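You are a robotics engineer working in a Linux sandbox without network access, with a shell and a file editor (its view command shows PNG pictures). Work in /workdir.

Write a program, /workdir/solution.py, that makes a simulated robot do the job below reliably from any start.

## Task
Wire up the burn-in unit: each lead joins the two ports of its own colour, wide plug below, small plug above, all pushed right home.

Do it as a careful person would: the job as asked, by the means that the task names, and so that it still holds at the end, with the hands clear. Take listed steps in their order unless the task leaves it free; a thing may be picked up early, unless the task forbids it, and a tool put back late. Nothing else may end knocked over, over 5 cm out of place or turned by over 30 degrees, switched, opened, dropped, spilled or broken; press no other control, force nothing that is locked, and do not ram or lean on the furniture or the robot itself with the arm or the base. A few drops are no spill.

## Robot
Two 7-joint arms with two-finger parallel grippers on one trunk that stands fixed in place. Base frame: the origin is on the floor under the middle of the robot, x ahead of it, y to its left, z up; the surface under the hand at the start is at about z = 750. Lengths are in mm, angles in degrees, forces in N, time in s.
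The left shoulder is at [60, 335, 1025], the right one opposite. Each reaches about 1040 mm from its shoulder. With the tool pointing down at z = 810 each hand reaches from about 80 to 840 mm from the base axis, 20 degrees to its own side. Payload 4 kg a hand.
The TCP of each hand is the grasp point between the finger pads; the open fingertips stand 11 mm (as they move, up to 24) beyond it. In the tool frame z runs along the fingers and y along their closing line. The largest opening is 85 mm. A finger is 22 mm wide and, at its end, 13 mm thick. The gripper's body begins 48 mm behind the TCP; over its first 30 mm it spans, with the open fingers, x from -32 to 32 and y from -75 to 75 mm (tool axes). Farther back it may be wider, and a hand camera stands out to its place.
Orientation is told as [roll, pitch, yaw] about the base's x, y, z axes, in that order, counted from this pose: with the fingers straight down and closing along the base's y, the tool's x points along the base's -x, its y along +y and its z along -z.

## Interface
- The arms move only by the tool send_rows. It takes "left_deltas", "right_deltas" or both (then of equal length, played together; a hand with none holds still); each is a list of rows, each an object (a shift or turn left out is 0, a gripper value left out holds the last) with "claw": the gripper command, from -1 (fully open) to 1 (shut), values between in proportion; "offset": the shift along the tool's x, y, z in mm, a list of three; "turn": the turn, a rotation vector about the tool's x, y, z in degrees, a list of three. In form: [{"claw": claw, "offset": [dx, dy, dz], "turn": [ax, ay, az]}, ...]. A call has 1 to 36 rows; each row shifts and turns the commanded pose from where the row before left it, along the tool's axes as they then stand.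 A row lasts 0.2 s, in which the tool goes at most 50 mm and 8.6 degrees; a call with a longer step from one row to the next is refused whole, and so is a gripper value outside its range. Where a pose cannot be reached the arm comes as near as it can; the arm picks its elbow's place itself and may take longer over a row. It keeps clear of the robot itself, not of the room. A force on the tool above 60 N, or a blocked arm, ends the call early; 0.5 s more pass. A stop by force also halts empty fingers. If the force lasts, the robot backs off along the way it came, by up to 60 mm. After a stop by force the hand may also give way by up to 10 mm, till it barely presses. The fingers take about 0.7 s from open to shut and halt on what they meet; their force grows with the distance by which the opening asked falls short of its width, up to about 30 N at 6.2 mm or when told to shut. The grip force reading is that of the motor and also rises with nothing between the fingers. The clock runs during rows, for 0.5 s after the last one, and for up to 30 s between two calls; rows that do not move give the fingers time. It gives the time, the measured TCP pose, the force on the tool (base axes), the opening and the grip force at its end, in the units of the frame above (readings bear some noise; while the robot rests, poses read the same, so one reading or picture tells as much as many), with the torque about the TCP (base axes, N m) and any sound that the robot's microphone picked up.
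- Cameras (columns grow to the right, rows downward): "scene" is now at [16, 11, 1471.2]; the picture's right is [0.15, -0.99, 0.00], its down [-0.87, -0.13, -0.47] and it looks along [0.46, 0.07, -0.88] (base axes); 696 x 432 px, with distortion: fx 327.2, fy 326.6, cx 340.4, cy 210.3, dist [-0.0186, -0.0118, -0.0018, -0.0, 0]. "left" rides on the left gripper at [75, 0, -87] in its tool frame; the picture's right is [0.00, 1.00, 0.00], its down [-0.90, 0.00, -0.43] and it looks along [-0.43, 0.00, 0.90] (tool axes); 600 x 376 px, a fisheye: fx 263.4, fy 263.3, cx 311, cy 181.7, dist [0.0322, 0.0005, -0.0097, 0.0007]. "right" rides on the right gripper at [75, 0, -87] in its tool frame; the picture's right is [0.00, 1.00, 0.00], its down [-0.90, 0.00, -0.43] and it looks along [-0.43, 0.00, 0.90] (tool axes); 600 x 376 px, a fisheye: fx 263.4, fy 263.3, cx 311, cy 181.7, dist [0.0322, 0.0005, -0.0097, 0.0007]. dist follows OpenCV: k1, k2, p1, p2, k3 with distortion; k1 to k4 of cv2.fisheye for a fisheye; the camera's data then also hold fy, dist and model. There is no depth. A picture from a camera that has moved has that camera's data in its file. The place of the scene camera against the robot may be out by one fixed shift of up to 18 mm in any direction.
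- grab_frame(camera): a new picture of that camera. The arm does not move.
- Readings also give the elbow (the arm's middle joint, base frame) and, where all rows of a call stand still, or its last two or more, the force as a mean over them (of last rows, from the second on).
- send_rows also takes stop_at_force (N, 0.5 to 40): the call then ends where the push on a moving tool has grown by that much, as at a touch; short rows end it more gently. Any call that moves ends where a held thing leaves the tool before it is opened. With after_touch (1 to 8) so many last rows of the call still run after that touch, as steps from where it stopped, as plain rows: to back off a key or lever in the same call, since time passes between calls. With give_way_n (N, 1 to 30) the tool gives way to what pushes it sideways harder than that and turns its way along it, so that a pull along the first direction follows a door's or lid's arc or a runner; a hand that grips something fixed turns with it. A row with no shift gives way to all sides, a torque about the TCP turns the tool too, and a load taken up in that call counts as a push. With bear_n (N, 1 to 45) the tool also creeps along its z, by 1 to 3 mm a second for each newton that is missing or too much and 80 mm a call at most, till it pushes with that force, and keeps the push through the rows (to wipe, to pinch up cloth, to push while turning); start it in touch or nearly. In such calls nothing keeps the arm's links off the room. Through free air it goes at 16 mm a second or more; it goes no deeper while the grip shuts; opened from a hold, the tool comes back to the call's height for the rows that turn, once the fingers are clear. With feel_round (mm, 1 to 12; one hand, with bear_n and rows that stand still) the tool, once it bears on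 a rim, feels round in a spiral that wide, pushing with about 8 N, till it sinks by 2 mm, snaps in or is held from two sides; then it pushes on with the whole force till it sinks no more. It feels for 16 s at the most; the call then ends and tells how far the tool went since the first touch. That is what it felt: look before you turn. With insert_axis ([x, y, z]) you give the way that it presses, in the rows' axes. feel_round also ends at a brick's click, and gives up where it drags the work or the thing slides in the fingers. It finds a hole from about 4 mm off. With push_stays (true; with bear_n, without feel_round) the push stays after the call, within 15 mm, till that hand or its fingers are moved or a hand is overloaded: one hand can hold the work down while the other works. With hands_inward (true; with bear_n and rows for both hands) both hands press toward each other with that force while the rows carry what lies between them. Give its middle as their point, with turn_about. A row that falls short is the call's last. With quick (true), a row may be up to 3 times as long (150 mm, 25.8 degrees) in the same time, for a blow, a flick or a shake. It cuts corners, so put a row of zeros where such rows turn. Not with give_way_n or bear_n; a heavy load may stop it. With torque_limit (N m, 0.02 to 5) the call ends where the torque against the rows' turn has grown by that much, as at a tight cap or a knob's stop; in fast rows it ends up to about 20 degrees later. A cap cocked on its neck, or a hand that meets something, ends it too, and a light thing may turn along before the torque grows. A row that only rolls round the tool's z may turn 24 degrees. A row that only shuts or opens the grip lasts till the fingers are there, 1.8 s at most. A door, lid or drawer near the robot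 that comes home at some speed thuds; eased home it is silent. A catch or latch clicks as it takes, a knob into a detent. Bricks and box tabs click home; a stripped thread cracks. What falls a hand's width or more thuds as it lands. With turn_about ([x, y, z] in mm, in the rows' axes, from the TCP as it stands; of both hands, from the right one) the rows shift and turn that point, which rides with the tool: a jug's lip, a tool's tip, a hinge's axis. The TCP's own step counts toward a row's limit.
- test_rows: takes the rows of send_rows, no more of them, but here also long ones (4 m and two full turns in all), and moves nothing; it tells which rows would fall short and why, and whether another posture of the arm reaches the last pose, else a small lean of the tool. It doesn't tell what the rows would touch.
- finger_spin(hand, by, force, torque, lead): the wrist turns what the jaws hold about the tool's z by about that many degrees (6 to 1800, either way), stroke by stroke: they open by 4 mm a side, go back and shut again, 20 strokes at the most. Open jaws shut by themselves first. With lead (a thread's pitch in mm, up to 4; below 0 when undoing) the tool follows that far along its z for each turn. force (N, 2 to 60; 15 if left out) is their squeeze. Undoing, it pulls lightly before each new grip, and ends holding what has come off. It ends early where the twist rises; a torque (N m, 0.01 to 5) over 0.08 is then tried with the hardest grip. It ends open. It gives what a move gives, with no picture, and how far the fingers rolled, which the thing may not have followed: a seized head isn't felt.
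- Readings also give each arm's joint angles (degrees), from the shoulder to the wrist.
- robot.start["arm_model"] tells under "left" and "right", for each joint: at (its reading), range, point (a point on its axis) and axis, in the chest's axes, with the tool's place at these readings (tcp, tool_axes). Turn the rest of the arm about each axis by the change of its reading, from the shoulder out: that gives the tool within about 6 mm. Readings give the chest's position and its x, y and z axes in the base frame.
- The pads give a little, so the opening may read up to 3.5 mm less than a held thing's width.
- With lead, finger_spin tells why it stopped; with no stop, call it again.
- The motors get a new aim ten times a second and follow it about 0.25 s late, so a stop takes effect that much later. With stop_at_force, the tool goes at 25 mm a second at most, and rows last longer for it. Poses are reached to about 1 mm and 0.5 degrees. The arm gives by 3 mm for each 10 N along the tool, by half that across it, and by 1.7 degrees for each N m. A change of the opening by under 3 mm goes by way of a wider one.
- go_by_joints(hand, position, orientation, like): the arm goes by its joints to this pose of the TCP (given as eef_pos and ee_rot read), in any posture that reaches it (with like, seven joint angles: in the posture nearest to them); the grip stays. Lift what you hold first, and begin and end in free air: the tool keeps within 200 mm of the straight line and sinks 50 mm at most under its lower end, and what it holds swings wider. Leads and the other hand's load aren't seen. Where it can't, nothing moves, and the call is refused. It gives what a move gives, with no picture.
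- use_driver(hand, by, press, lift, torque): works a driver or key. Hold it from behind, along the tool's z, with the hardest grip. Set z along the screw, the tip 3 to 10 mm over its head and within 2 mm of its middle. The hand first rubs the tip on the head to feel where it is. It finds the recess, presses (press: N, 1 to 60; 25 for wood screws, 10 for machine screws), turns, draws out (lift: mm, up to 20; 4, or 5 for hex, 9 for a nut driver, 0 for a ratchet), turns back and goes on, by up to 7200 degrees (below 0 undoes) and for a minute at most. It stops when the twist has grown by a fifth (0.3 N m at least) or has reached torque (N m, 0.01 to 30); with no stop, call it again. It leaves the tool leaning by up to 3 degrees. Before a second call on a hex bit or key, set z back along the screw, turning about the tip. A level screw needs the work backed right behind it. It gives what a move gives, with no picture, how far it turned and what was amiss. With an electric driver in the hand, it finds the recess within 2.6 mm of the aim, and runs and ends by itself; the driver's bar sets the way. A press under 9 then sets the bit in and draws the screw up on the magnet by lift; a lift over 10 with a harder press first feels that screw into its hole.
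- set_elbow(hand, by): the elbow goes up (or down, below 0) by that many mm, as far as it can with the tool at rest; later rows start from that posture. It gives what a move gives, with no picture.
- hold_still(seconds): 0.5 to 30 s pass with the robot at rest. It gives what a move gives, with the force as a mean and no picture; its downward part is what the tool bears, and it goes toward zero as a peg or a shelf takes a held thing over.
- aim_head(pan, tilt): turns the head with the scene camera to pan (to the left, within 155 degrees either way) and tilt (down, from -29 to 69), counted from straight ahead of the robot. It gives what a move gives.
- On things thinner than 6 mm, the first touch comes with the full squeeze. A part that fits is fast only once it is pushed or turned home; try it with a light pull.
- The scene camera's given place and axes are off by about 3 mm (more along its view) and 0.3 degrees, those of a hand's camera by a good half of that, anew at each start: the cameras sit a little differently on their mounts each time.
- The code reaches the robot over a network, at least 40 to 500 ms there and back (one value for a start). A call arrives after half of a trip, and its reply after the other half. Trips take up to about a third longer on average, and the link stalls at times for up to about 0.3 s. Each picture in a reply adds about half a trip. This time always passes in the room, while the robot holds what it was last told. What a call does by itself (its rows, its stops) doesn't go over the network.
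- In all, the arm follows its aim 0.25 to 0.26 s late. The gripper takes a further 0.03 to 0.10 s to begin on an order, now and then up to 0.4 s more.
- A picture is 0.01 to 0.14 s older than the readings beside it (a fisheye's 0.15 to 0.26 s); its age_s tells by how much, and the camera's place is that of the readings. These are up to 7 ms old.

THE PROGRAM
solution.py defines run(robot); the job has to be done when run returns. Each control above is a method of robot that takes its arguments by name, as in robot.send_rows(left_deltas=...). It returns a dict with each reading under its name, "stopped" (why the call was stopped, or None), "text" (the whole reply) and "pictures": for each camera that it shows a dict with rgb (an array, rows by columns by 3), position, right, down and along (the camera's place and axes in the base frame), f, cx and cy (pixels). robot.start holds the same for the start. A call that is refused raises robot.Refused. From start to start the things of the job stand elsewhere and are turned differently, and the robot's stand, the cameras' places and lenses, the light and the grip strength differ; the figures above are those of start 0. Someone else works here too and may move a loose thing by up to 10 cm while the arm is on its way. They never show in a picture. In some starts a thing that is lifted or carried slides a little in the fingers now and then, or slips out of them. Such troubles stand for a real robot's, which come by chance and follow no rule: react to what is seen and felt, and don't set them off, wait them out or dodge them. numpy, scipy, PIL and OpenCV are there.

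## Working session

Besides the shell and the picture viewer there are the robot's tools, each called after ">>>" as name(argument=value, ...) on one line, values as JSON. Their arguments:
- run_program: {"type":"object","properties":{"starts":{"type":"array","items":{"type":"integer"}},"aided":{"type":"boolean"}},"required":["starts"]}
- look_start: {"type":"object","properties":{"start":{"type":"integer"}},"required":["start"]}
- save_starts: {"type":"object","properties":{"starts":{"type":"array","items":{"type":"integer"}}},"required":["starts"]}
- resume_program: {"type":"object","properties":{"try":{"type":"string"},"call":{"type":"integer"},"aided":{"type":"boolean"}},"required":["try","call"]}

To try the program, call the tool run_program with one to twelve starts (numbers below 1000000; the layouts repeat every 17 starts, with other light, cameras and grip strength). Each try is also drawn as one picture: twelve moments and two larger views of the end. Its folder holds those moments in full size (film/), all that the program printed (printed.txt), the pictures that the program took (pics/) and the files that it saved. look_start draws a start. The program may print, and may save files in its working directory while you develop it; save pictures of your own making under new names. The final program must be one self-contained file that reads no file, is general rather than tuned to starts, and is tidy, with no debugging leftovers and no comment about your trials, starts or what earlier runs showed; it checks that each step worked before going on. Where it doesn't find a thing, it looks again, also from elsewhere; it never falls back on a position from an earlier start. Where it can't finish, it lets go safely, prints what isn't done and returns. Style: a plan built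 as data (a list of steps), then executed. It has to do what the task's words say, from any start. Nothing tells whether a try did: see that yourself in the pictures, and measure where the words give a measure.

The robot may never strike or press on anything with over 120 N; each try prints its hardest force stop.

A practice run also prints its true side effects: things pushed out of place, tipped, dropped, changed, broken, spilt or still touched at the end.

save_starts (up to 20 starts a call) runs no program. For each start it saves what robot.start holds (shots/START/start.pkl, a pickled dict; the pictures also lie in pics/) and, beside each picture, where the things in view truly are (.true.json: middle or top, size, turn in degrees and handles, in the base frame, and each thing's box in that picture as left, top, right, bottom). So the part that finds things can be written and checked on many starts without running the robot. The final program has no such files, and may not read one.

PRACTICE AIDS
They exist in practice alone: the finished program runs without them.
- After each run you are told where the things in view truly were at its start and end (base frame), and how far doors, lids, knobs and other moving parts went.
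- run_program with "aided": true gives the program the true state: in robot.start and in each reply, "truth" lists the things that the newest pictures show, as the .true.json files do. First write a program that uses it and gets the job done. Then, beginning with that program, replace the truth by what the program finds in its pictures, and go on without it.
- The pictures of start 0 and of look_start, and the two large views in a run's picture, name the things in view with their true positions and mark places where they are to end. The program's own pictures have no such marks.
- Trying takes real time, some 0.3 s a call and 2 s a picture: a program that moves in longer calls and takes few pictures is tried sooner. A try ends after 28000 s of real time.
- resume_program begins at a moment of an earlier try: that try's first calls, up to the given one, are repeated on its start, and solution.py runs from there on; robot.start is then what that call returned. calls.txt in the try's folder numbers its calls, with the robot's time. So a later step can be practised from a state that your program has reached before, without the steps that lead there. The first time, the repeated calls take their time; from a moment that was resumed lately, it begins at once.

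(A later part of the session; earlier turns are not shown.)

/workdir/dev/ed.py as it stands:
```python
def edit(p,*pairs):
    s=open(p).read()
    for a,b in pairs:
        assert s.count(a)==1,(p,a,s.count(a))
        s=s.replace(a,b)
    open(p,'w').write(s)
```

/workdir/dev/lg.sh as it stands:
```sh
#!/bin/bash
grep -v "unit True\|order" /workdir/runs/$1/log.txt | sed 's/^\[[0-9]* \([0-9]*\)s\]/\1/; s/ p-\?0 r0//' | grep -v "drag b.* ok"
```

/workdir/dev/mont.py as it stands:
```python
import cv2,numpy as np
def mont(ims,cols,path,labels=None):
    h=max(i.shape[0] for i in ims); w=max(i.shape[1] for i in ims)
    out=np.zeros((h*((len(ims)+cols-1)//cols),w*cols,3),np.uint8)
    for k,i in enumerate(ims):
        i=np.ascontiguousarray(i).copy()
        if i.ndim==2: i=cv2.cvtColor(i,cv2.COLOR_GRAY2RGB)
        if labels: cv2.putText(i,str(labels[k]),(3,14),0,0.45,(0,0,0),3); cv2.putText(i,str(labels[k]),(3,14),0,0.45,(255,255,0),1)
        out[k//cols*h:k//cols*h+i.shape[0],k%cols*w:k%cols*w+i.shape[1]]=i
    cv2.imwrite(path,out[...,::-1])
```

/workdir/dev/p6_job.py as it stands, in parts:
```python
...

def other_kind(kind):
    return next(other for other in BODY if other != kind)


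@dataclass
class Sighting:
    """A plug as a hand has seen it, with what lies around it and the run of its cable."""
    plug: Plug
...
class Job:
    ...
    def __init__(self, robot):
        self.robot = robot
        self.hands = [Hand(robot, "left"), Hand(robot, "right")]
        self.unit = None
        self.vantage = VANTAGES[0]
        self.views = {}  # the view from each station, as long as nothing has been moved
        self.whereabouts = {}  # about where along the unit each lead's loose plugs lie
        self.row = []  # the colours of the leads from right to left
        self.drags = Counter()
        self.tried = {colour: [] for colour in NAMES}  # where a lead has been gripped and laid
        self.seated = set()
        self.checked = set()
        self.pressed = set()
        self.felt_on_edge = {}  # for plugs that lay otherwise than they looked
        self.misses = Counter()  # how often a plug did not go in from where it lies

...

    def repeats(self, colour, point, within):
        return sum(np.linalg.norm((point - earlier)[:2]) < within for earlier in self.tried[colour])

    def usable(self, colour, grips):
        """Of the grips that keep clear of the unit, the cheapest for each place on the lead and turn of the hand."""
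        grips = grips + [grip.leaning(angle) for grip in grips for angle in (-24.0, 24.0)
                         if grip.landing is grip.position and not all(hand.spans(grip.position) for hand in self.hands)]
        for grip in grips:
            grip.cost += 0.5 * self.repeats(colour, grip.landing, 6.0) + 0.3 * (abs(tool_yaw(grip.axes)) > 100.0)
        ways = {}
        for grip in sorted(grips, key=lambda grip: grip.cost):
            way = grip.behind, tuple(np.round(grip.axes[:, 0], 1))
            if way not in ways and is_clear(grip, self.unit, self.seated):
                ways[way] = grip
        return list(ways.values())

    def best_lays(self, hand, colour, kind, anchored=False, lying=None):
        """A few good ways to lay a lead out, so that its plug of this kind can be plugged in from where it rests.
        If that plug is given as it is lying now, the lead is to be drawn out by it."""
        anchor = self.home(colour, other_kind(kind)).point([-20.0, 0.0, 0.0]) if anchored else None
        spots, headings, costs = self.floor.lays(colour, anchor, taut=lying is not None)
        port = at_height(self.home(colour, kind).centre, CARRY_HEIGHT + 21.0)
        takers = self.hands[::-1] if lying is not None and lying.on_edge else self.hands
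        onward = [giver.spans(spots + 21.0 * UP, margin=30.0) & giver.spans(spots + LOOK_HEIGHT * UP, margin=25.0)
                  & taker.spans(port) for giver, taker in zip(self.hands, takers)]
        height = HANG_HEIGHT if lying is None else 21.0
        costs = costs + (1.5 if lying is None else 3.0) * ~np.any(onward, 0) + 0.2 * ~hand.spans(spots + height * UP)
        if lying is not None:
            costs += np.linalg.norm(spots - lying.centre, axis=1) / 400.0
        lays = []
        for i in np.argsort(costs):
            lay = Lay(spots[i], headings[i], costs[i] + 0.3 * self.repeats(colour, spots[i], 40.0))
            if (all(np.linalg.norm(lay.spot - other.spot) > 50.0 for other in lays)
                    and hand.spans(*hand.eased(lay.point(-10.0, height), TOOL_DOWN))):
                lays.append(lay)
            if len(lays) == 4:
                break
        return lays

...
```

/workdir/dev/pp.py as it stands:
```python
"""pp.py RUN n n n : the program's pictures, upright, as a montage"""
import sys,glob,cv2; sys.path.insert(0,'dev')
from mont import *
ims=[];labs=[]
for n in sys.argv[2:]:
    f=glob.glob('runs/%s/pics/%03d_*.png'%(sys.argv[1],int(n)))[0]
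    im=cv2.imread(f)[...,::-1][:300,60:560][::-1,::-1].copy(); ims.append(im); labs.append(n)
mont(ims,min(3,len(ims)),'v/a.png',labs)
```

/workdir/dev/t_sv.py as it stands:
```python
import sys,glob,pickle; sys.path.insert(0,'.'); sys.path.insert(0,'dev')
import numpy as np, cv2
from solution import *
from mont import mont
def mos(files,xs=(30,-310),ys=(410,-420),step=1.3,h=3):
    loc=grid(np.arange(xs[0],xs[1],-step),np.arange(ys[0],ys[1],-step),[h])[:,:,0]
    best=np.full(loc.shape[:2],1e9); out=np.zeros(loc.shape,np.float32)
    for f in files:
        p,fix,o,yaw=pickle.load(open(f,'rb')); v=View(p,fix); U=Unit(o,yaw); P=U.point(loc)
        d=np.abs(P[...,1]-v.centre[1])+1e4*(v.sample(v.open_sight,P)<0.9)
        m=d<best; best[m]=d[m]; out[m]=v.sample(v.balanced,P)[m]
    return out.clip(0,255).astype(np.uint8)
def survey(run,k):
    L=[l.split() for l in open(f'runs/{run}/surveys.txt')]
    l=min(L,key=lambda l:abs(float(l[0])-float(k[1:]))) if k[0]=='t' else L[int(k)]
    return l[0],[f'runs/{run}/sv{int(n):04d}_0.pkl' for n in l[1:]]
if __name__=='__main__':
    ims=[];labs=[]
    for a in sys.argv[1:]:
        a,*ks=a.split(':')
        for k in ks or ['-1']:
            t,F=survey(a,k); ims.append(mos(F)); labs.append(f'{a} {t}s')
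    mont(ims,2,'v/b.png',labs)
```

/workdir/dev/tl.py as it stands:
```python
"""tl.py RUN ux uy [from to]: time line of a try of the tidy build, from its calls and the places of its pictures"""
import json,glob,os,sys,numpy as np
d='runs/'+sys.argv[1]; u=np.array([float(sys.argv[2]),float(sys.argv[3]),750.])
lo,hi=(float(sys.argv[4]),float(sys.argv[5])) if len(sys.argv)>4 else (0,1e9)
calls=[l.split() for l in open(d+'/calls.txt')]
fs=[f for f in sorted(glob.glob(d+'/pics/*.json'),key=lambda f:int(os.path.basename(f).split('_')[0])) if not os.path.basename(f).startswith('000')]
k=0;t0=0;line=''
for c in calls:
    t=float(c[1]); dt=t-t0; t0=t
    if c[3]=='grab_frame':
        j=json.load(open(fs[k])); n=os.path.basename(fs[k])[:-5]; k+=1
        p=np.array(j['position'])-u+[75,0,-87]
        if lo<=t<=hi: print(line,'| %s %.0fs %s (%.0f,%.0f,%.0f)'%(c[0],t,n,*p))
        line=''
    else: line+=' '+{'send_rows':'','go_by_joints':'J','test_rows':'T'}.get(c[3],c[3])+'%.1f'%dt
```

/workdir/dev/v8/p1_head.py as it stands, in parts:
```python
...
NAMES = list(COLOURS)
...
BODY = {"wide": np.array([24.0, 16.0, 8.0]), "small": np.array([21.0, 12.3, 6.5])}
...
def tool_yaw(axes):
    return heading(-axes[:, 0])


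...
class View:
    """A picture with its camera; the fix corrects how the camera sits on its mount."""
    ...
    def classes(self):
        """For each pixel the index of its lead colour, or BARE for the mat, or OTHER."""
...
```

View /workdir/v/a.png

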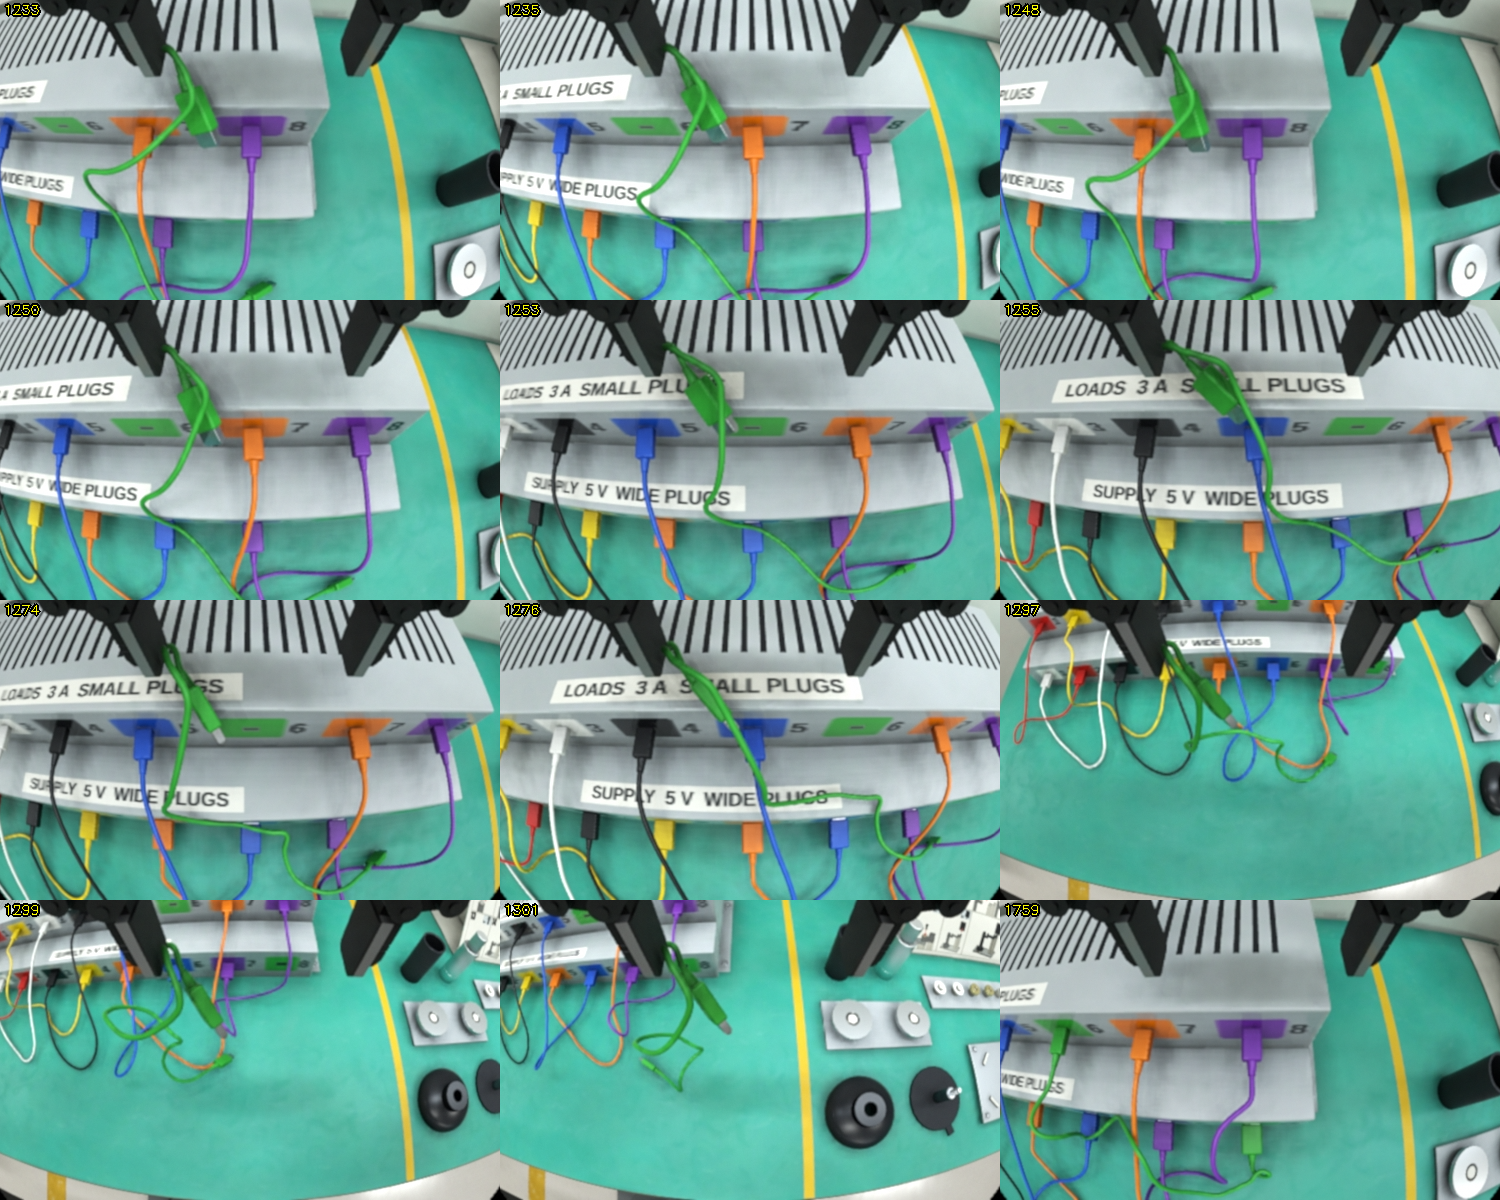

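```bash
cd /workdir; python3 dev/tl.py 035_start1032 540 40 855 1345 | cut -c1-150 | awk '{printf "%s%s", $0, (NR%3? "   ||" : "\n")}' | sed 's/_right/r/g; s/_left/l/g'
```

```text
 T2.7 1.2 4.5 1.4 0.8 1.0 7.7 7.8 7.7 7.8 7.8 7.8 7.7 0.8 6.8 4.5 0.8 3.6 1.4 1.1 1.3 1.0 J5.5 J2.7 1.2 | 482 860s 534r (-137,-335,225)   || 2.1 | 484 862s 536r (-5,-223,136)   || 1.4 | 486 864s 538r (-6,-300,137)
 1.4 | 488 865s 540r (-66,-261,136)   || 2.8 | 490 868s 542r (-136,-204,225)   || 1.8 | 492 870s 544r (-136,-76,225)
 J5.0 J4.4 1.2 | 496 880s 548l (-134,54,225)   || 1.8 | 498 882s 550l (-134,184,226)   || 1.8 | 500 884s 552l (-133,314,224)
 J6.2 T0.1 2.4 4.5 0.8 0.8 0.7 1.6 0.8 1.1 3.1 0.9 1.8 1.0 1.1 1.7 1.0 J6.6 J3.8 1.2 | 521 925s 574r (-137,-206,225)   || 2.0 | 523 927s 576r (-9,-223,135)   || 1.4 | 525 929s 578r (-10,-300,136)
 1.4 | 527 930s 580r (-68,-261,135)   || 2.9 | 529 933s 582r (-136,-335,226)   || 2.4 | 531 936s 584r (-137,-74,226)
 J5.0 J4.5 1.1 | 535 946s 589l (-135,55,225)   || 1.8 | 537 948s 591l (-134,185,226)   || 1.9 | 539 950s 593l (-133,314,226)
 J6.1 T0.1 2.4 4.5 0.8 1.6 0.7 1.6 3.1 1.1 1.7 1.0 1.2 1.5 1.0 J6.5 J3.8 1.2 | 558 990s 612r (-137,-205,225)   || 1.9 | 560 992s 615r (-136,-336,226)   || 2.1 | 562 994s 617r (-11,-223,135)
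 1.4 | 564 996s 619r (-12,-298,135)   || 1.4 | 566 997s 621r (-70,-261,135)   || 3.3 | 568 1000s 623r (-135,-75,226)
 J5.0 J4.4 1.2 | 572 1011s 627l (-134,54,224)   || 1.7 | 574 1013s 629l (-134,185,227)   || 1.9 | 576 1015s 631l (-134,314,224)
 J6.3 T0.1 2.3 4.6 0.8 0.7 1.6 0.8 1.1 2.9 1.0 1.8 0.9 1.2 1.6 1.1 J6.6 J3.9 1.1 | 596 1055s 652r (-137,-206,226)   || 1.9 | 598 1057s 654r (-137,-335,226)   || 2.1 | 600 1059s 656r (-14,-222,135)
 1.4 | 602 1061s 658r (-14,-297,136)   || 1.4 | 604 1062s 660r (-74,-259,134)   || T1.1 2.3 4.6 1.6 1.3 1.2 5.8 1.2 5.3 1.0 1.2 1.5 2.4 | 618 1093s 674r (-137,-204,226)
 1.8 | 620 1095s 676r (-25,-222,136)   || 1.4 | 622 1096s 678r (-24,-300,136)   || 1.4 | 624 1098s 680r (-85,-262,136)
 T1.1 2.3 4.6 0.8 0.7 1.4 0.8 1.1 4.9 1.0 5.4 1.0 1.2 1.5 2.4 | 640 1128s 697r (-137,-204,225)   || 1.9 | 642 1130s 699r (-30,-224,135)   || 1.4 | 644 1131s 701r (-31,-300,135)
 1.4 | 646 1133s 703r (-91,-261,135)   || T1.0 2.3 4.6 0.8 1.6 0.7 1.0 5.8 5.5 2.2 3.5 1.4 1.2 2.3 | 661 1167s 719r (-138,-336,223)   || 1.8 | 663 1168s 721r (-137,-206,224)
 1.8 | 665 1170s 723r (-136,-75,226)   || J5.0 J4.4 1.2 | 669 1181s 727l (-135,56,225)   || 1.8 | 671 1183s 729l (-135,184,224)
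 1.8 | 673 1185s 731l (-134,315,224)   || J3.1 J3.7 1.6 | 677 1193s 735r (-125,-170,134)   || 1.4 | 679 1195s 737r (-125,-246,136)
 1.4 | 681 1196s 739r (-186,-208,136)   || T3.5 1.1 4.6 0.8 1.3 0.8 1.0 7.8 7.7 7.8 7.8 7.7 4.0 5.4 5.7 3.8 1.0 1.3 1.1 2.4 | 702 1273s 761r (-138,-334,224)   || 1.7 | 704 1275s 763r (-161,-294,136)
 1.4 | 706 1276s 765r (-161,-371,135)   || 1.4 | 708 1278s 767r (-220,-333,135)   || T1.0 3.3 4.6 1.9 1.1 1.2 5.8 7.7 7.8 1.4 2.1 0.8 0.8 0.7 3.7 1.5 1.2 0.9 J3.7 1.2 | 729 1330s 789r (-137,-336,226)
 1.8 | 731 1332s 791r (-137,-205,226)   || 1.8 | 733 1334s 793r (-136,-76,224)   || J5.0 J4.2 1.2 | 737 1344s 797l (-135,55,225)
```

```bash
cd /workdir; python3 dev/pp.py 035_start1032 536 660 680 703 719 739 761 767 789 793 907 925
```

```text
(no output)
```

View /workdir/v/a.png

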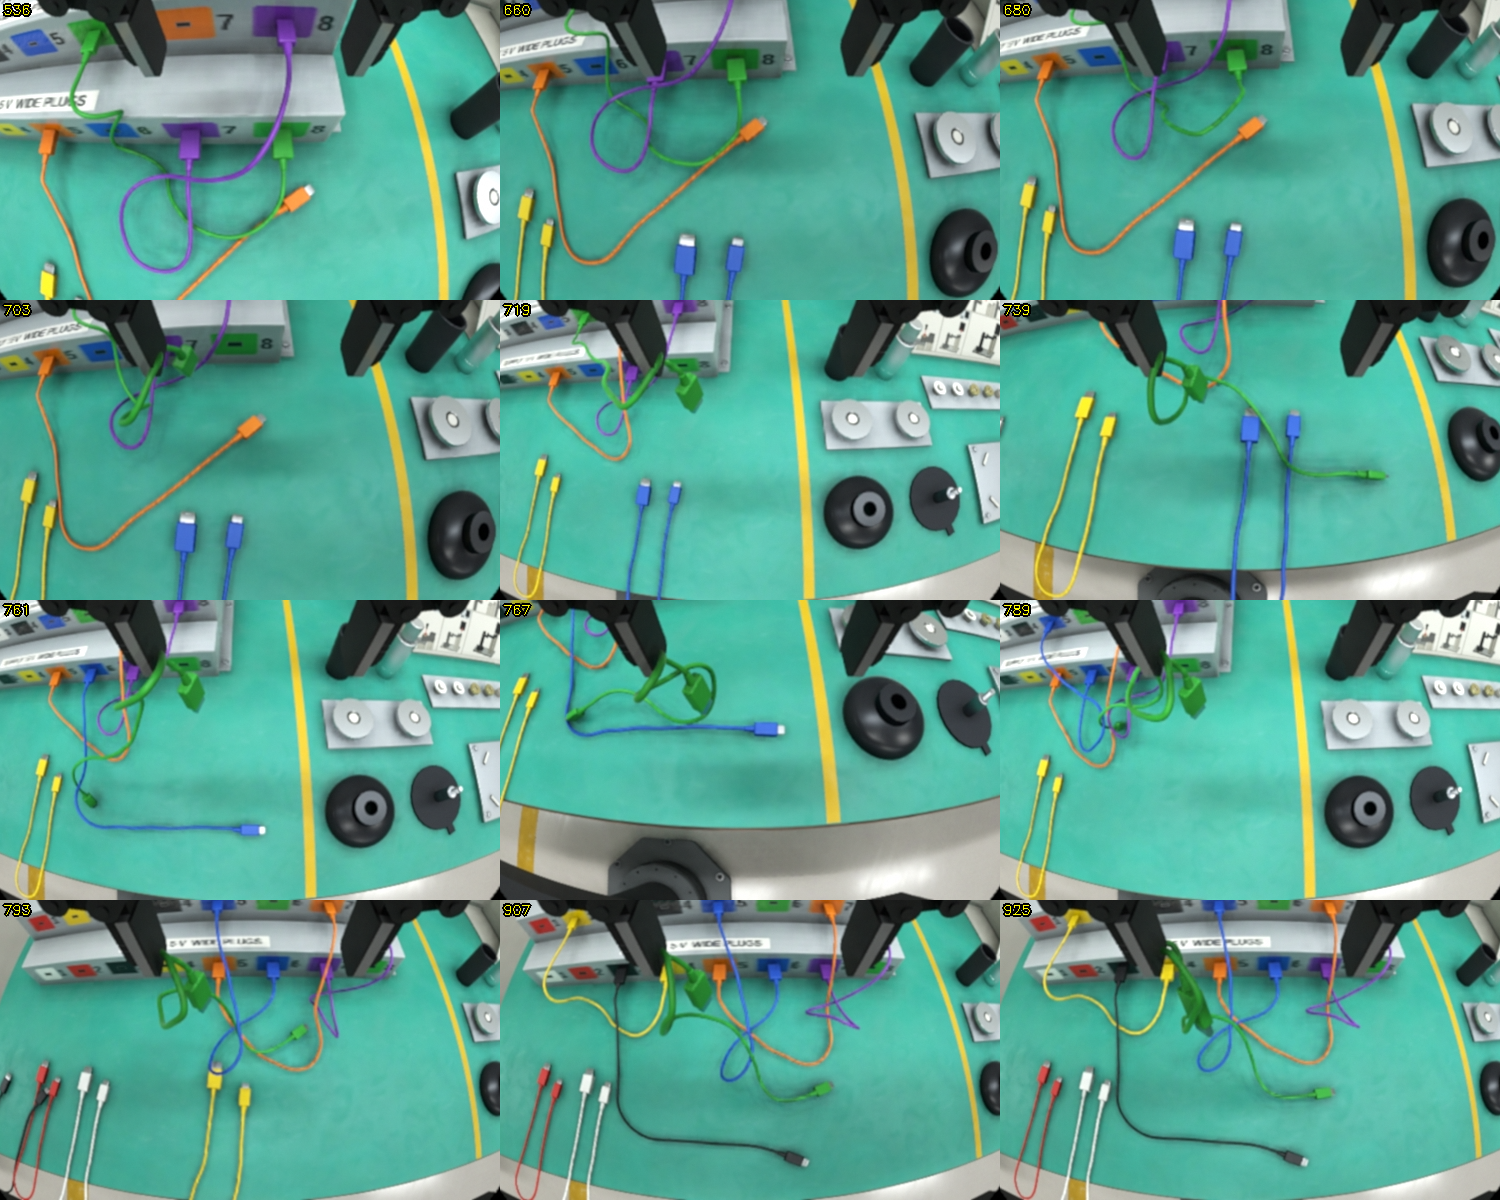

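```bash
cd /workdir; python3 - <<'E'
import sys,glob,cv2; sys.path.insert(0,'dev')
from mont import *
ims=[];labs=[]
for n in (703,739,767,925,1061,1250,1276,1386,1399,1468,1481,1574,1585,1601,1649,1694):
    f=glob.glob('runs/035_start1032/pics/%03d_*.png'%n)[0]
    im=cv2.imread(f)[...,::-1][130:330,270:470][::-1,::-1].copy(); ims.append(cv2.resize(im,None,fx=1.9,fy=1.9,interpolation=cv2.INTER_CUBIC)); labs.append(n)
mont(ims,4,'v/a.png',labs)
E
```

```text
(no output)
```

View /workdir/v/a.png

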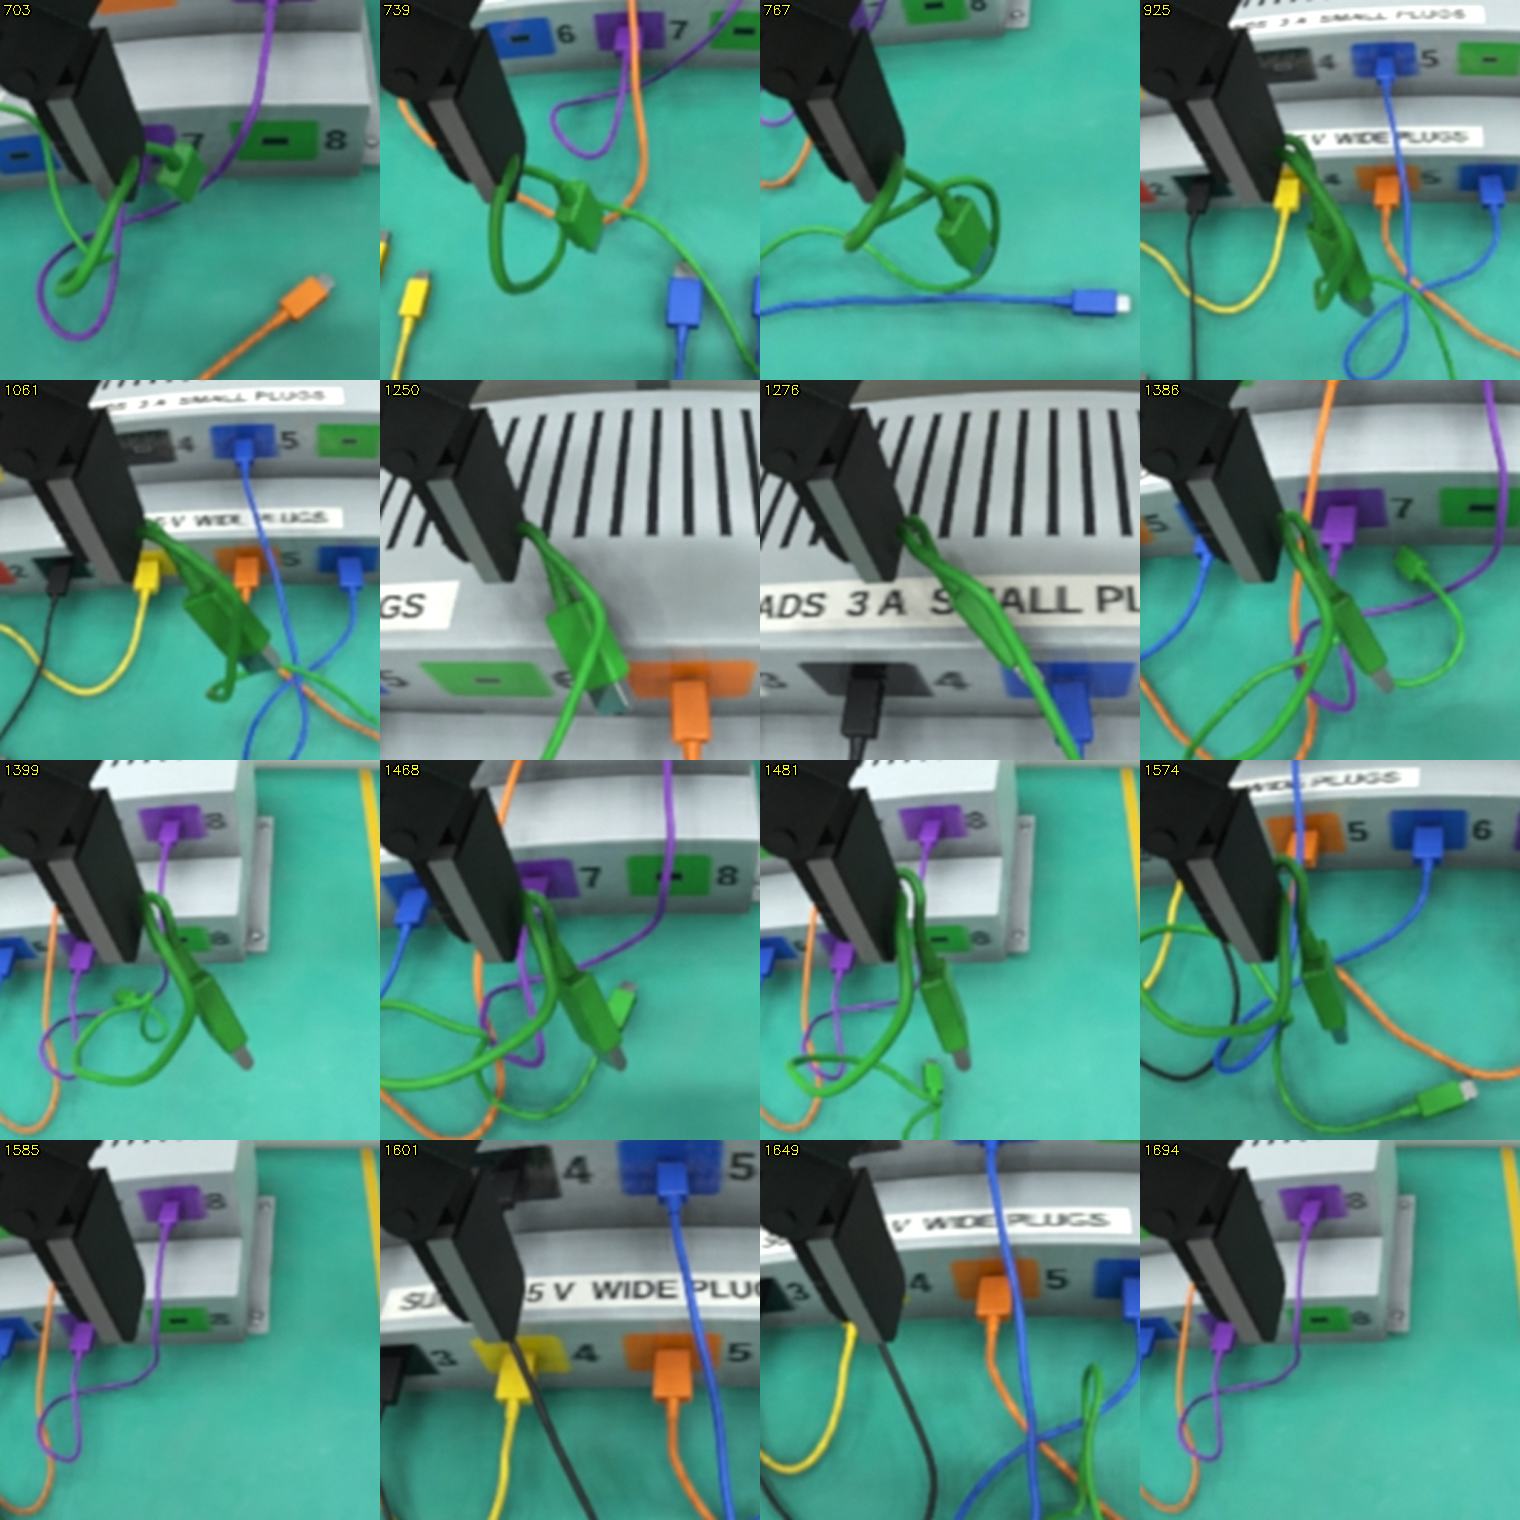

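```bash
cd /workdir; cat > dev/t_stuck.py <<'E'
import sys,glob,json,os; sys.path.insert(0,'/workdir')
import numpy as np, cv2
from multiprocessing import Pool
exec(open('/workdir/dev/p1_head.py').read())
cv2.setNumThreads(1)
def load(f):
    j=json.load(open(f)); p={k:(np.array(v) if isinstance(v,list) else v) for k,v in j.items()}
    p['rgb']=cv2.imread(f[:-4]+'png')[...,::-1].copy(); return View(p)
def scan(d):
    out=[]
    for hand in ('left','right'):
        fs=sorted(glob.glob(d+'/pics/*_%s.json'%hand),key=lambda f:int(os.path.basename(f).split('_')[0]))[7:]
        C=[]
        for f in fs:
            v=load(f); C.append((os.path.basename(f)[:-5],v.centre,v.classes[150:235,215:405].copy()))
        for a,b,c in zip(C,C[1:],C[2:]):
            if min(np.linalg.norm(a[1]-b[1]),np.linalg.norm(b[1]-c[1]),np.linalg.norm(a[1]-c[1]))<40: continue
            same=np.where((a[2]==b[2])&(b[2]==c[2]),a[2],9)
            n=np.bincount(same.ravel(),minlength=10)[:6]
            if n.max()>25: out.append((c[0],NAMES[n.argmax()],int(n.max())))
    return d,out
if __name__=='__main__':
    ds=[d for r in sys.argv[1:] for d in sorted(glob.glob('/workdir/runs/%s*'%r)) if os.path.isdir(d+'/pics')]
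    with Pool(2) as P:
        for d,out in P.imap(scan,ds):
            if out: print(os.path.basename(d),len(out),out[:4],flush=True)
    print(len(ds),'tries')
E
time python3 dev/t_stuck.py 02 03
```

```text
021_start57 1 [('214_right', 'yellow', 27)]
021_start61 4 [('123_left', 'yellow', 31), ('126_left', 'yellow', 31), ('141_left', 'yellow', 105), ('143_left', 'yellow', 96)]
021_start62 1 [('382_right', 'green', 52)]
021_start68 1 [('986_right', 'blue', 46)]
021_start75 2 [('169_left', 'yellow', 128), ('171_left', 'yellow', 159)]
022_start57 2 [('344_left', 'yellow', 146), ('366_left', 'yellow', 117)]
022_start60 3 [('145_left', 'yellow', 64), ('386_left', 'yellow', 36), ('426_left', 'yellow', 27)]
022_start61 2 [('142_left', 'yellow', 83), ('144_left', 'yellow', 42)]
022_start63 1 [('598_left', 'yellow', 26)]
022_start65 2 [('424_left', 'yellow', 35), ('426_left', 'yellow', 38)]
022_start75 2 [('170_left', 'yellow', 86), ('172_left', 'yellow', 180)]
023_start60 1 [('388_left', 'yellow', 232)]
023_start63 3 [('100_left', 'orange', 26), ('205_left', 'yellow', 247), ('234_left', 'yellow', 102)]
023_start73 1 [('409_left', 'yellow', 78)]
027_start60 1 [('384_left', 'yellow', 57)]
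031_start77 1 [('167_left', 'yellow', 41)]
031_start78 2 [('169_left', 'yellow', 128), ('171_left', 'yellow', 90)]
031_start83 1 [('605_right', 'blue', 28)]
031_start86 2 [('119_left', 'yellow', 55), ('121_left', 'yellow', 70)]
032_start103 3 [('120_left', 'yellow', 64), ('123_left', 'yellow', 100), ('529_right', 'green', 58)]
032_start92 2 [('173_left', 'yellow', 63), ('175_left', 'yellow', 141)]
032_start94 1 [('112_right', 'yellow', 93)]
032_start95 2 [('164_left', 'yellow', 80), ('166_left', 'yellow', 66)]
032_start99 2 [('1359_right', 'yellow', 35), ('1643_right', 'yellow', 29)]
034_start100 1 [('485_left', 'yellow', 32)]
034_start102 1 [('435_left', 'yellow', 48)]
034_start107 1 [('735_left', 'yellow', 47)]
034_start109 1 [('146_left', 'yellow', 39)]
034_start110 5 [('360_left', 'yellow', 28), ('362_left', 'yellow', 36), ('365_left', 'yellow', 41), ('367_left', 'yellow', 37)]
034_start111 6 [('186_left', 'yellow', 40), ('439_left', 'yellow', 33), ('441_left', 'yellow', 47), ('444_left', 'yellow', 44)]
035_start1021 2 [('120_left', 'yellow', 82), ('123_left', 'yellow', 119)]
035_start1027 2 [('172_left', 'yellow', 92), ('174_left', 'yellow', 121)]
035_start1029 1 [('183_left', 'yellow', 38)]
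035_start1030 2 [('188_left', 'yellow', 100), ('191_left', 'yellow', 76)]
035_start1032 134 [('701_right', 'green', 40), ('703_right', 'green', 40), ('719_right', 'green', 39), ('721_right', 'green', 132)]
92 tries
real	5m33.204s
user	9m3.020s
sys	1m39.251s
```

```bash
cd /workdir; for d in runs/031_* runs/032_* runs/034_*; do python3 - $d <<'E'
import sys,re
L=[re.sub(r'^\[\d+ (\d+)s\]',r'\1',l.rstrip()) for l in open(sys.argv[1]+'/log.txt')]
keep=set()
for i,l in enumerate(L):
    if 'SNAG' in l:
        p=max(j for j in range(i) if '|' in L[j] or 'pop' in L[j]); keep|={p,i}
        n=[j for j in range(i,len(L)) if '|' in L[j]][:1]; keep|=set(n)
if keep and 'start99' not in sys.argv[1]:
    print('==',sys.argv[1][5:])
    for i in sorted(keep): print('  ',re.sub(r' p-?0 r0','',L[i])[:120])
E
done
```

```text
== 032_start92
   1781 ex26 whi w (-155,135,4) y-72 | l lay b9 z4 c0.8 >(-195,-0) h60 C0.8 ok w16.1
   1817     SNAG (-144,134,279) (0,-0,0) w0.0
   1874 ex27 whi w (-122,123,6) y-7 p9 r-2 | l lay b4 z2 c0.0 >(-195,-0) h60 C0.0 ok w16.0
== 032_start94
   826 ex16 ora w (-160,50,6) y2 p1 r0 | r lay b4 sl30 c2.1 >(-135,-315) h80 C2.1 ok w15.9
   832     SNAG (-172,50,146) (0,-0,0) w0.0
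   887 ex18 ora w (-167,47,7) y-4 p7 r-2 | r lay b4 sl12 c0.5 >(-135,-315) h80 C0.5 ok w15.8
== 034_start101
   826 ex12 pur w (-120,129,8) y89 p6 r-0 | r lay b4 z4 c0.1 >(-210,-300) h60 C0.5 ok w16.6
   828     SNAG (-120,115,60) (-0,0,-0) w0.2
   897 ex13 pur w (-119,116,5) y91 p8 r2 | r lay b4 z2 c0.0 >(-195,-300) h60 C0.3 ok w15.8
   2011 ex27 whi w (-49,161,4) y-18 | l lay b4 sl18 c0.8 >(-210,15) h60 C0.8 ok w15.9
   2019     SNAG (-60,165,181) (3,0,-3) w15.9
   2090 ex28 whi w (-71,162,4) y-23 | l lay b4 c0.4 >(-210,30) h60 C0.4 ok w16.1
   2098     SNAG (-79,167,187) (3,0,-2) w16.1
   2183 ex29 whi w (-71,162,4) y-29 | r lay b4 sl36 c0.9 >(-195,15) h70 C0.9 ok w15.9
== 034_start116
   1129 ex18 blu w (-121,-145,7) y-32 p1 r1 | r drag b140 c0.0 ok w1.6
   1130     SNAG (-242,-82,25) (-0,0,1) w1.6
   1216 ex19 ora w (-194,49,4) y23 | r lay b13 sl-30 c2.4 >(-150,-315) h70 C2.4 ok w16.7
   1342 ex22 ora s (-94,-101,5) y-108 p4 r-80 | l STRETCH b42 c0.5 >(-75,270) h100 C1.6 ok w1.7
   1347     SNAG (-75,-62,86) (3,1,-3) w1.7
   1442 ex24 ora s (-69,-51,30) y-158 p11 r89 | l HANDOVER b-14 z22 c1.3 ok w2.0
   1785 ex29 ora s (-19,-51,6) y1 p1 r4 | r STRETCH b58 c0.7 >(-75,270) h100 C1.9 ok w2.1
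   1789     SNAG (-78,-51,80) (2,1,-2) w2.0
   1936 ex33 ora s (-89,-80,9) y74 p-0 r71 | l HANDOVER b-14 sl30 c0.8 FAIL w-1.0
```

```bash
cd /workdir; sed 's/^\[[0-9]* \([0-9]*\)s\]/\1/; s/ p-\?0 r0//' runs/034_start101/log.txt | sed -n 2,45p | cut -c1-130; cat runs/034_start101/surveys.txt | cut -d' ' -f1 | tr '\n' ' '; python3 dev/t_sv.py 034_start101:t560 034_start101:t1130 034_start101:t1980 034_start116:t1170 034_start116:t1740
```

```text
109 order ['green', 'purple', 'orange', 'blue', 'yellow', 'black', 'white', 'red'] row ['green', 'blue', 'yellow', 'purple', 'oran
142 ex1 blu w (-45,-168,4) y-15 | r drag b140 c0.0 ok w2.8
175 ex2 yel s (-52,-76,5) y20 p2 r7 | r drag b42 c0.1 ok w2.6
180     ! r []    (-173,-144,32) (-1,0,0)
209 ex3 pur s (-145,-165,3) y-24 | r drag b138 c0.1 ok w2.2
250 ex4 red w (-27,345,4) y-15 | l drag b116 c0.1 ok w2.3
287 ex5 bla s (-66,243,10) y-16 p-4 r3 | l drag b138 c0.0 ok w2.3
317     ! l []    (-180,202,27) (-0,1,2)
318     ! l []    (-180,202,27) (-0,0,2)
320 ex6 whi w (-50,161,4) y-18 | l drag b140 c0.7 ok w2.2
398 ex7 yel s (-125,-156,6) y-14 p9 r4 | r drag b34 c0.0 ok w1.9
402     ! r []    (-201,-144,31) (1,0,1)
461 ex8 gre w (-51,-277,4) y7 | r lay b4 c0.0 >(-210,-315) h60 C0.7 ok w15.9
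525 ex9 gre s (-191,-343,3) y-95 | r plug b4 c0.0 ok w12.8
613 ex10 ora w (-49,52,4) y-22 | r drag b140 c0.0 ok w2.6
647 FORCED purple
689 ex0 pur w (-184,-112,2) y100 sc0.00 | r LIFT b28 c0.3 >(-120,-270) h90 C2.5 ok w2.8
749     SHAKE OUT purple True
826 ex12 pur w (-120,129,8) y89 p6 r-0 | r lay b4 z4 c0.1 >(-210,-300) h60 C0.5 ok w16.6
828     ! r []  the held thing left the tool; the commanded pose is now the (-120,115,60) (-0,0,-0)
828     SNAG (-120,115,60) (-0,0,-0) w0.2
897 ex13 pur w (-119,116,5) y91 p8 r2 | r lay b4 z2 c0.0 >(-195,-300) h60 C0.3 ok w15.8
1003 ex14 pur s (-206,-317,5) y-91 p3 r-3 | r plug b4 c0.0 ok w12.4
1090 ex15 ora w (-167,72,4) y-1 | r lay b9 c0.2 >(-180,-300) h90 C0.5 ok w16.0
1198 ex16 ora s (-174,-292,3) y-84 | r plug b4 sl-18 c0.5 ok w12.3
1283 ex17 blu w (-171,-184,4) y-10 | r lay b13 sl-18 c1.4 >(-210,-285) h70 C1.5 ok w16.0
1376 ex18 blu s (-226,-293,3) y-115 | r plug b4 c0.3 ok w12.6
1464 ex20 yel w (-273,-400,4) y180 NO MOVE 0 
1506 ex22 yel s (-153,-170,5) y-36 p5 r3 | r lay b4 c0.1 >(-195,-15) h60 C1.2 ok w12.6
1605 ex23 yel w (-213,-40,6) y-131 p1 r-1 | l plug b4 c0.7 ok w16.1
1663 FORCED black
1691 ex0 bla w (-148,234,2) y0 sc0.00 | l LIFT b28 c0.0 >(-195,60) h-90 C2.2 ok w2.8
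1748     SHAKE OUT black True
1829 ex25 bla w (-196,-337,4) y-93 | r lay b4 c0.0 >(-210,-135) h60 C0.0 ok w16.1
1925 ex26 bla s (-189,-164,3) y-88 | r plug b4 c0.0 ok w12.4
2011 ex27 whi w (-49,161,4) y-18 | l lay b4 sl18 c0.8 >(-210,15) h60 C0.8 ok w15.9
2019     ! l []    (-60,165,181) (3,0,-3)
2019     SNAG (-60,165,181) (3,0,-3) w15.9
2090 ex28 whi w (-71,162,4) y-23 | l lay b4 c0.4 >(-210,30) h60 C0.4 ok w16.1
2098     ! l []    (-79,167,187) (3,0,-2)
2098     SNAG (-79,167,187) (3,0,-2) w16.1
2183 ex29 whi w (-71,162,4) y-29 | r lay b4 sl36 c0.9 >(-195,15) h70 C0.9 ok w15.9
2191     ! r ['heard: pop']  (-79,167,192) (1,-0,-1)
2278 ex30 whi s (-190,-3,5) y-99 p5 r-1 | r plug b4 c0.0 ok w12.5
109 370 441 449 582 664 780 864 1056 1056 1073 1251 1251 1265 1440 1440 1464 1663 1663 1780 1811 1986 1986 2058 2137 2336 2336 2632 
```

View /workdir/v/b.png

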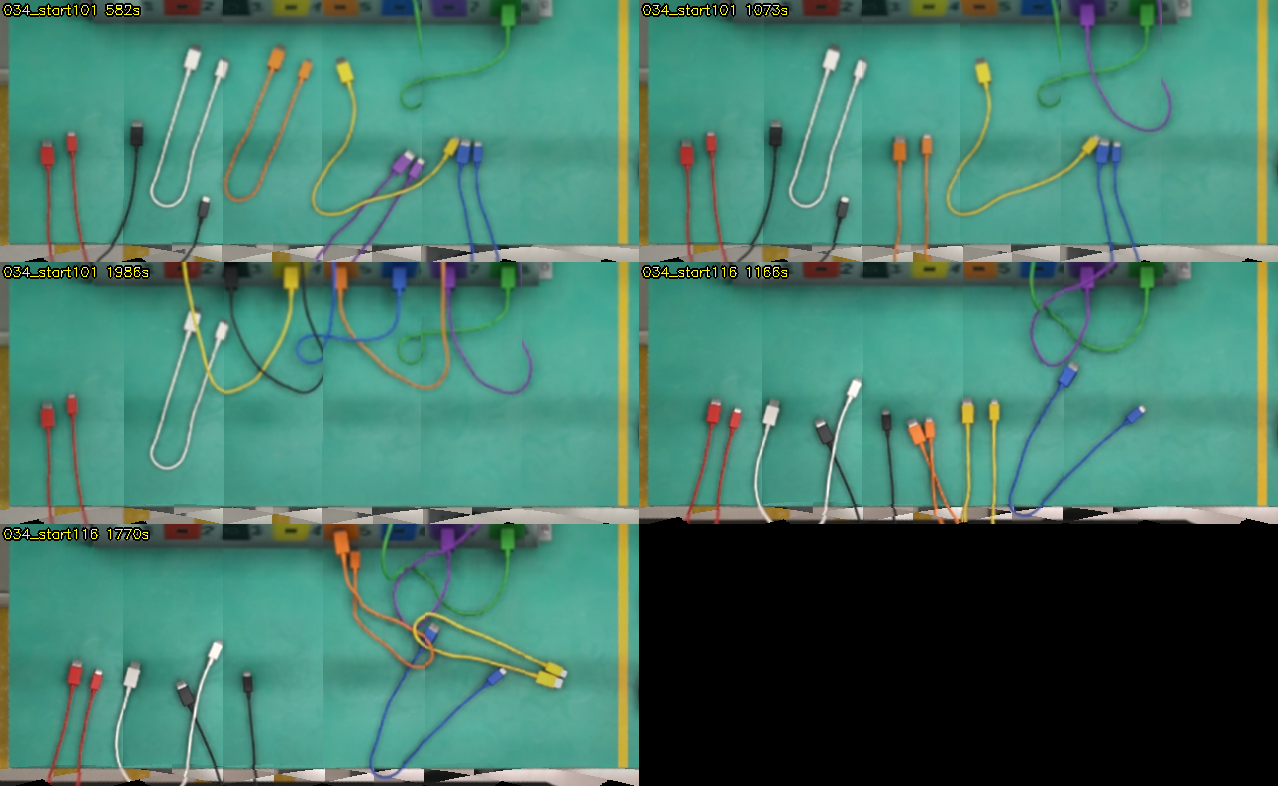

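```bash
cd /workdir; python3 - <<'E'
import sys; sys.path.insert(0,'dev')
from ed import edit
edit('dev/p6_job.py',
('''        self.tried = {colour: [] for colour in NAMES}  # where a lead has been gripped and laid
''','''        self.tried = {colour: [] for colour in NAMES}  # where a lead has been gripped and laid
        self.snags = {colour: [] for colour in NAMES}  # where it was gripped when it caught on another
'''),
('''def other_kind(kind):
    return next(other for other in BODY if other != kind)
''','''def other_kind(kind):
    return next(other for other in BODY if other != kind)


def count_near(places, point, within):
    return sum(np.linalg.norm((point - place)[:2]) < within for place in places)
'''),
('''    def repeats(self, colour, point, within):
        return sum(np.linalg.norm((point - earlier)[:2]) < within for earlier in self.tried[colour])

''',''),
('''            grip.cost += 0.5 * self.repeats(colour, grip.landing, 6.0) + 0.3 * (abs(tool_yaw(grip.axes)) > 100.0)
''','''            grip.cost += (0.5 * count_near(self.tried[colour], grip.landing, 6.0)
                          + 1.7 * count_near(self.snags[colour], grip.position, 45.0)
                          + 0.3 * (abs(tool_yaw(grip.axes)) > 100.0))
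'''),
('''0.3 * self.repeats(colour, spots[i], 40.0))''','''0.3 * count_near(self.tried[colour], spots[i], 40.0))'''),
)
E
grep -n "repeats" dev/p*.py; grep -n "def follow" -A 26 dev/p6_job.py; grep -n "def push_home" -A 34 dev/p6_job.py
```

```text
489:    def follow(self, hold, move):
490-        """Take the lead along the route, and at its end put it down or see the plug into its port."""
491-        hand, plug = move.hand, hold.plug
492-        edgewise, across = hold.edgewise(hand.width), hold.across(hand.width)
493-        if not {"put down": True, "plug in": across, "hand across": edgewise}[move.ending]:
494-            self.misses[plug.key] += plug.key in self.felt_on_edge or not (edgewise or across)
495-            if edgewise or across:
496-                self.felt_on_edge[plug.key] = edgewise
497-            return self.put_down(hand)
498-        forward = turn(hold.grip.forward)[:, 0]
499-        if not self.carry(hand, (hand.position - 10.0 * forward + 4.0 * UP, hand.axes), *move.route):
500-            return self.put_back(hand, hold)
501-        if move.spot is not None:
502-            for key in product([plug.colour], BODY):
503-                self.felt_on_edge.pop(key, None)
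504-                self.misses[key] *= key == plug.key and move.ending == "plug in"
505-            self.tried[plug.colour].append(move.spot)
506-            self.whereabouts[plug.colour] = self.unit.local(move.spot)[1]
507-        if move.ending == "put down":
508-            self.put_down(hand)
509-        elif move.ending == "hand across":
510-            self.hand_across(hand, hold)
511-        else:
512-            self.plug_in(hand, hold)
513-
514-    def make(self, plug, move):
515-        hold = self.take_hold(plug, move)
432:    def push_home(self, hand, hold, roll):
433-        """Carry the plug over the other leads to its port and push it in; else take it back out."""
434-        inward = self.unit.inward
435-        mouth, axes = hold.pose(self.unit.port(*hold.plug.key), self.unit.yaw, roll)
436-        entry = mouth - 14.0 * inward + self.side_step(*hold.plug.key)
437-        height = CARRY_HEIGHT + hold.tip[2]
438-        if not (hold.across(hand.width) and self.carry(hand, (at_height(entry, height), axes))):
439-            return False
440-        hand.sounds = ""
441-        way_in = (entry, axes), (mouth - 6.0 * inward, axes)
442-        if any(hold.across(hand.width) and self.carry(hand, *way_in) for _ in range(2)):
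443-            hand.settle(mouth - 6.0 * inward, axes)
444-            if hold.across(hand.width):
445-                hand.move((mouth + 34.0 * inward, axes), step=2.0, stop_at_force=TOUCH if roll else PUSH)
446-            if "snap" not in hand.sounds and hold.across(hand.width):
447-                hand.send([{}, {}], bear_n=PUSH, feel_round=5.0, insert_axis=(inward @ hand.axes).tolist())
448-            if "snap" in hand.sounds:
449-                return True
450-            hand.shift(-20.0 * inward, step=5.0)
451-        self.carry(hand, (at_height(hand.position, height), axes))
452-        return False
453-
454-    def plug_in(self, hand, hold):
455-        key = hold.plug.key
456-        if any(self.push_home(hand, hold, roll) for roll in hold.rolls(hand.width)):
457-            self.let_go(hand, BODY[hold.plug.kind][1] + 10.0)
458-            self.seated.add(key)
459-            self.pressed.discard(key)
460-        else:
461-            self.misses[key] += 1
462-            self.put_back(hand, hold)
463-
464-    def hand_across(self, giver, hold):
465-        """Let the other hand take, across its width, a plug that is held out by its flat faces, and plug it in."""
466-        taker, meeting = self.other_hand(giver), self.meeting_point(hold.plug)
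```

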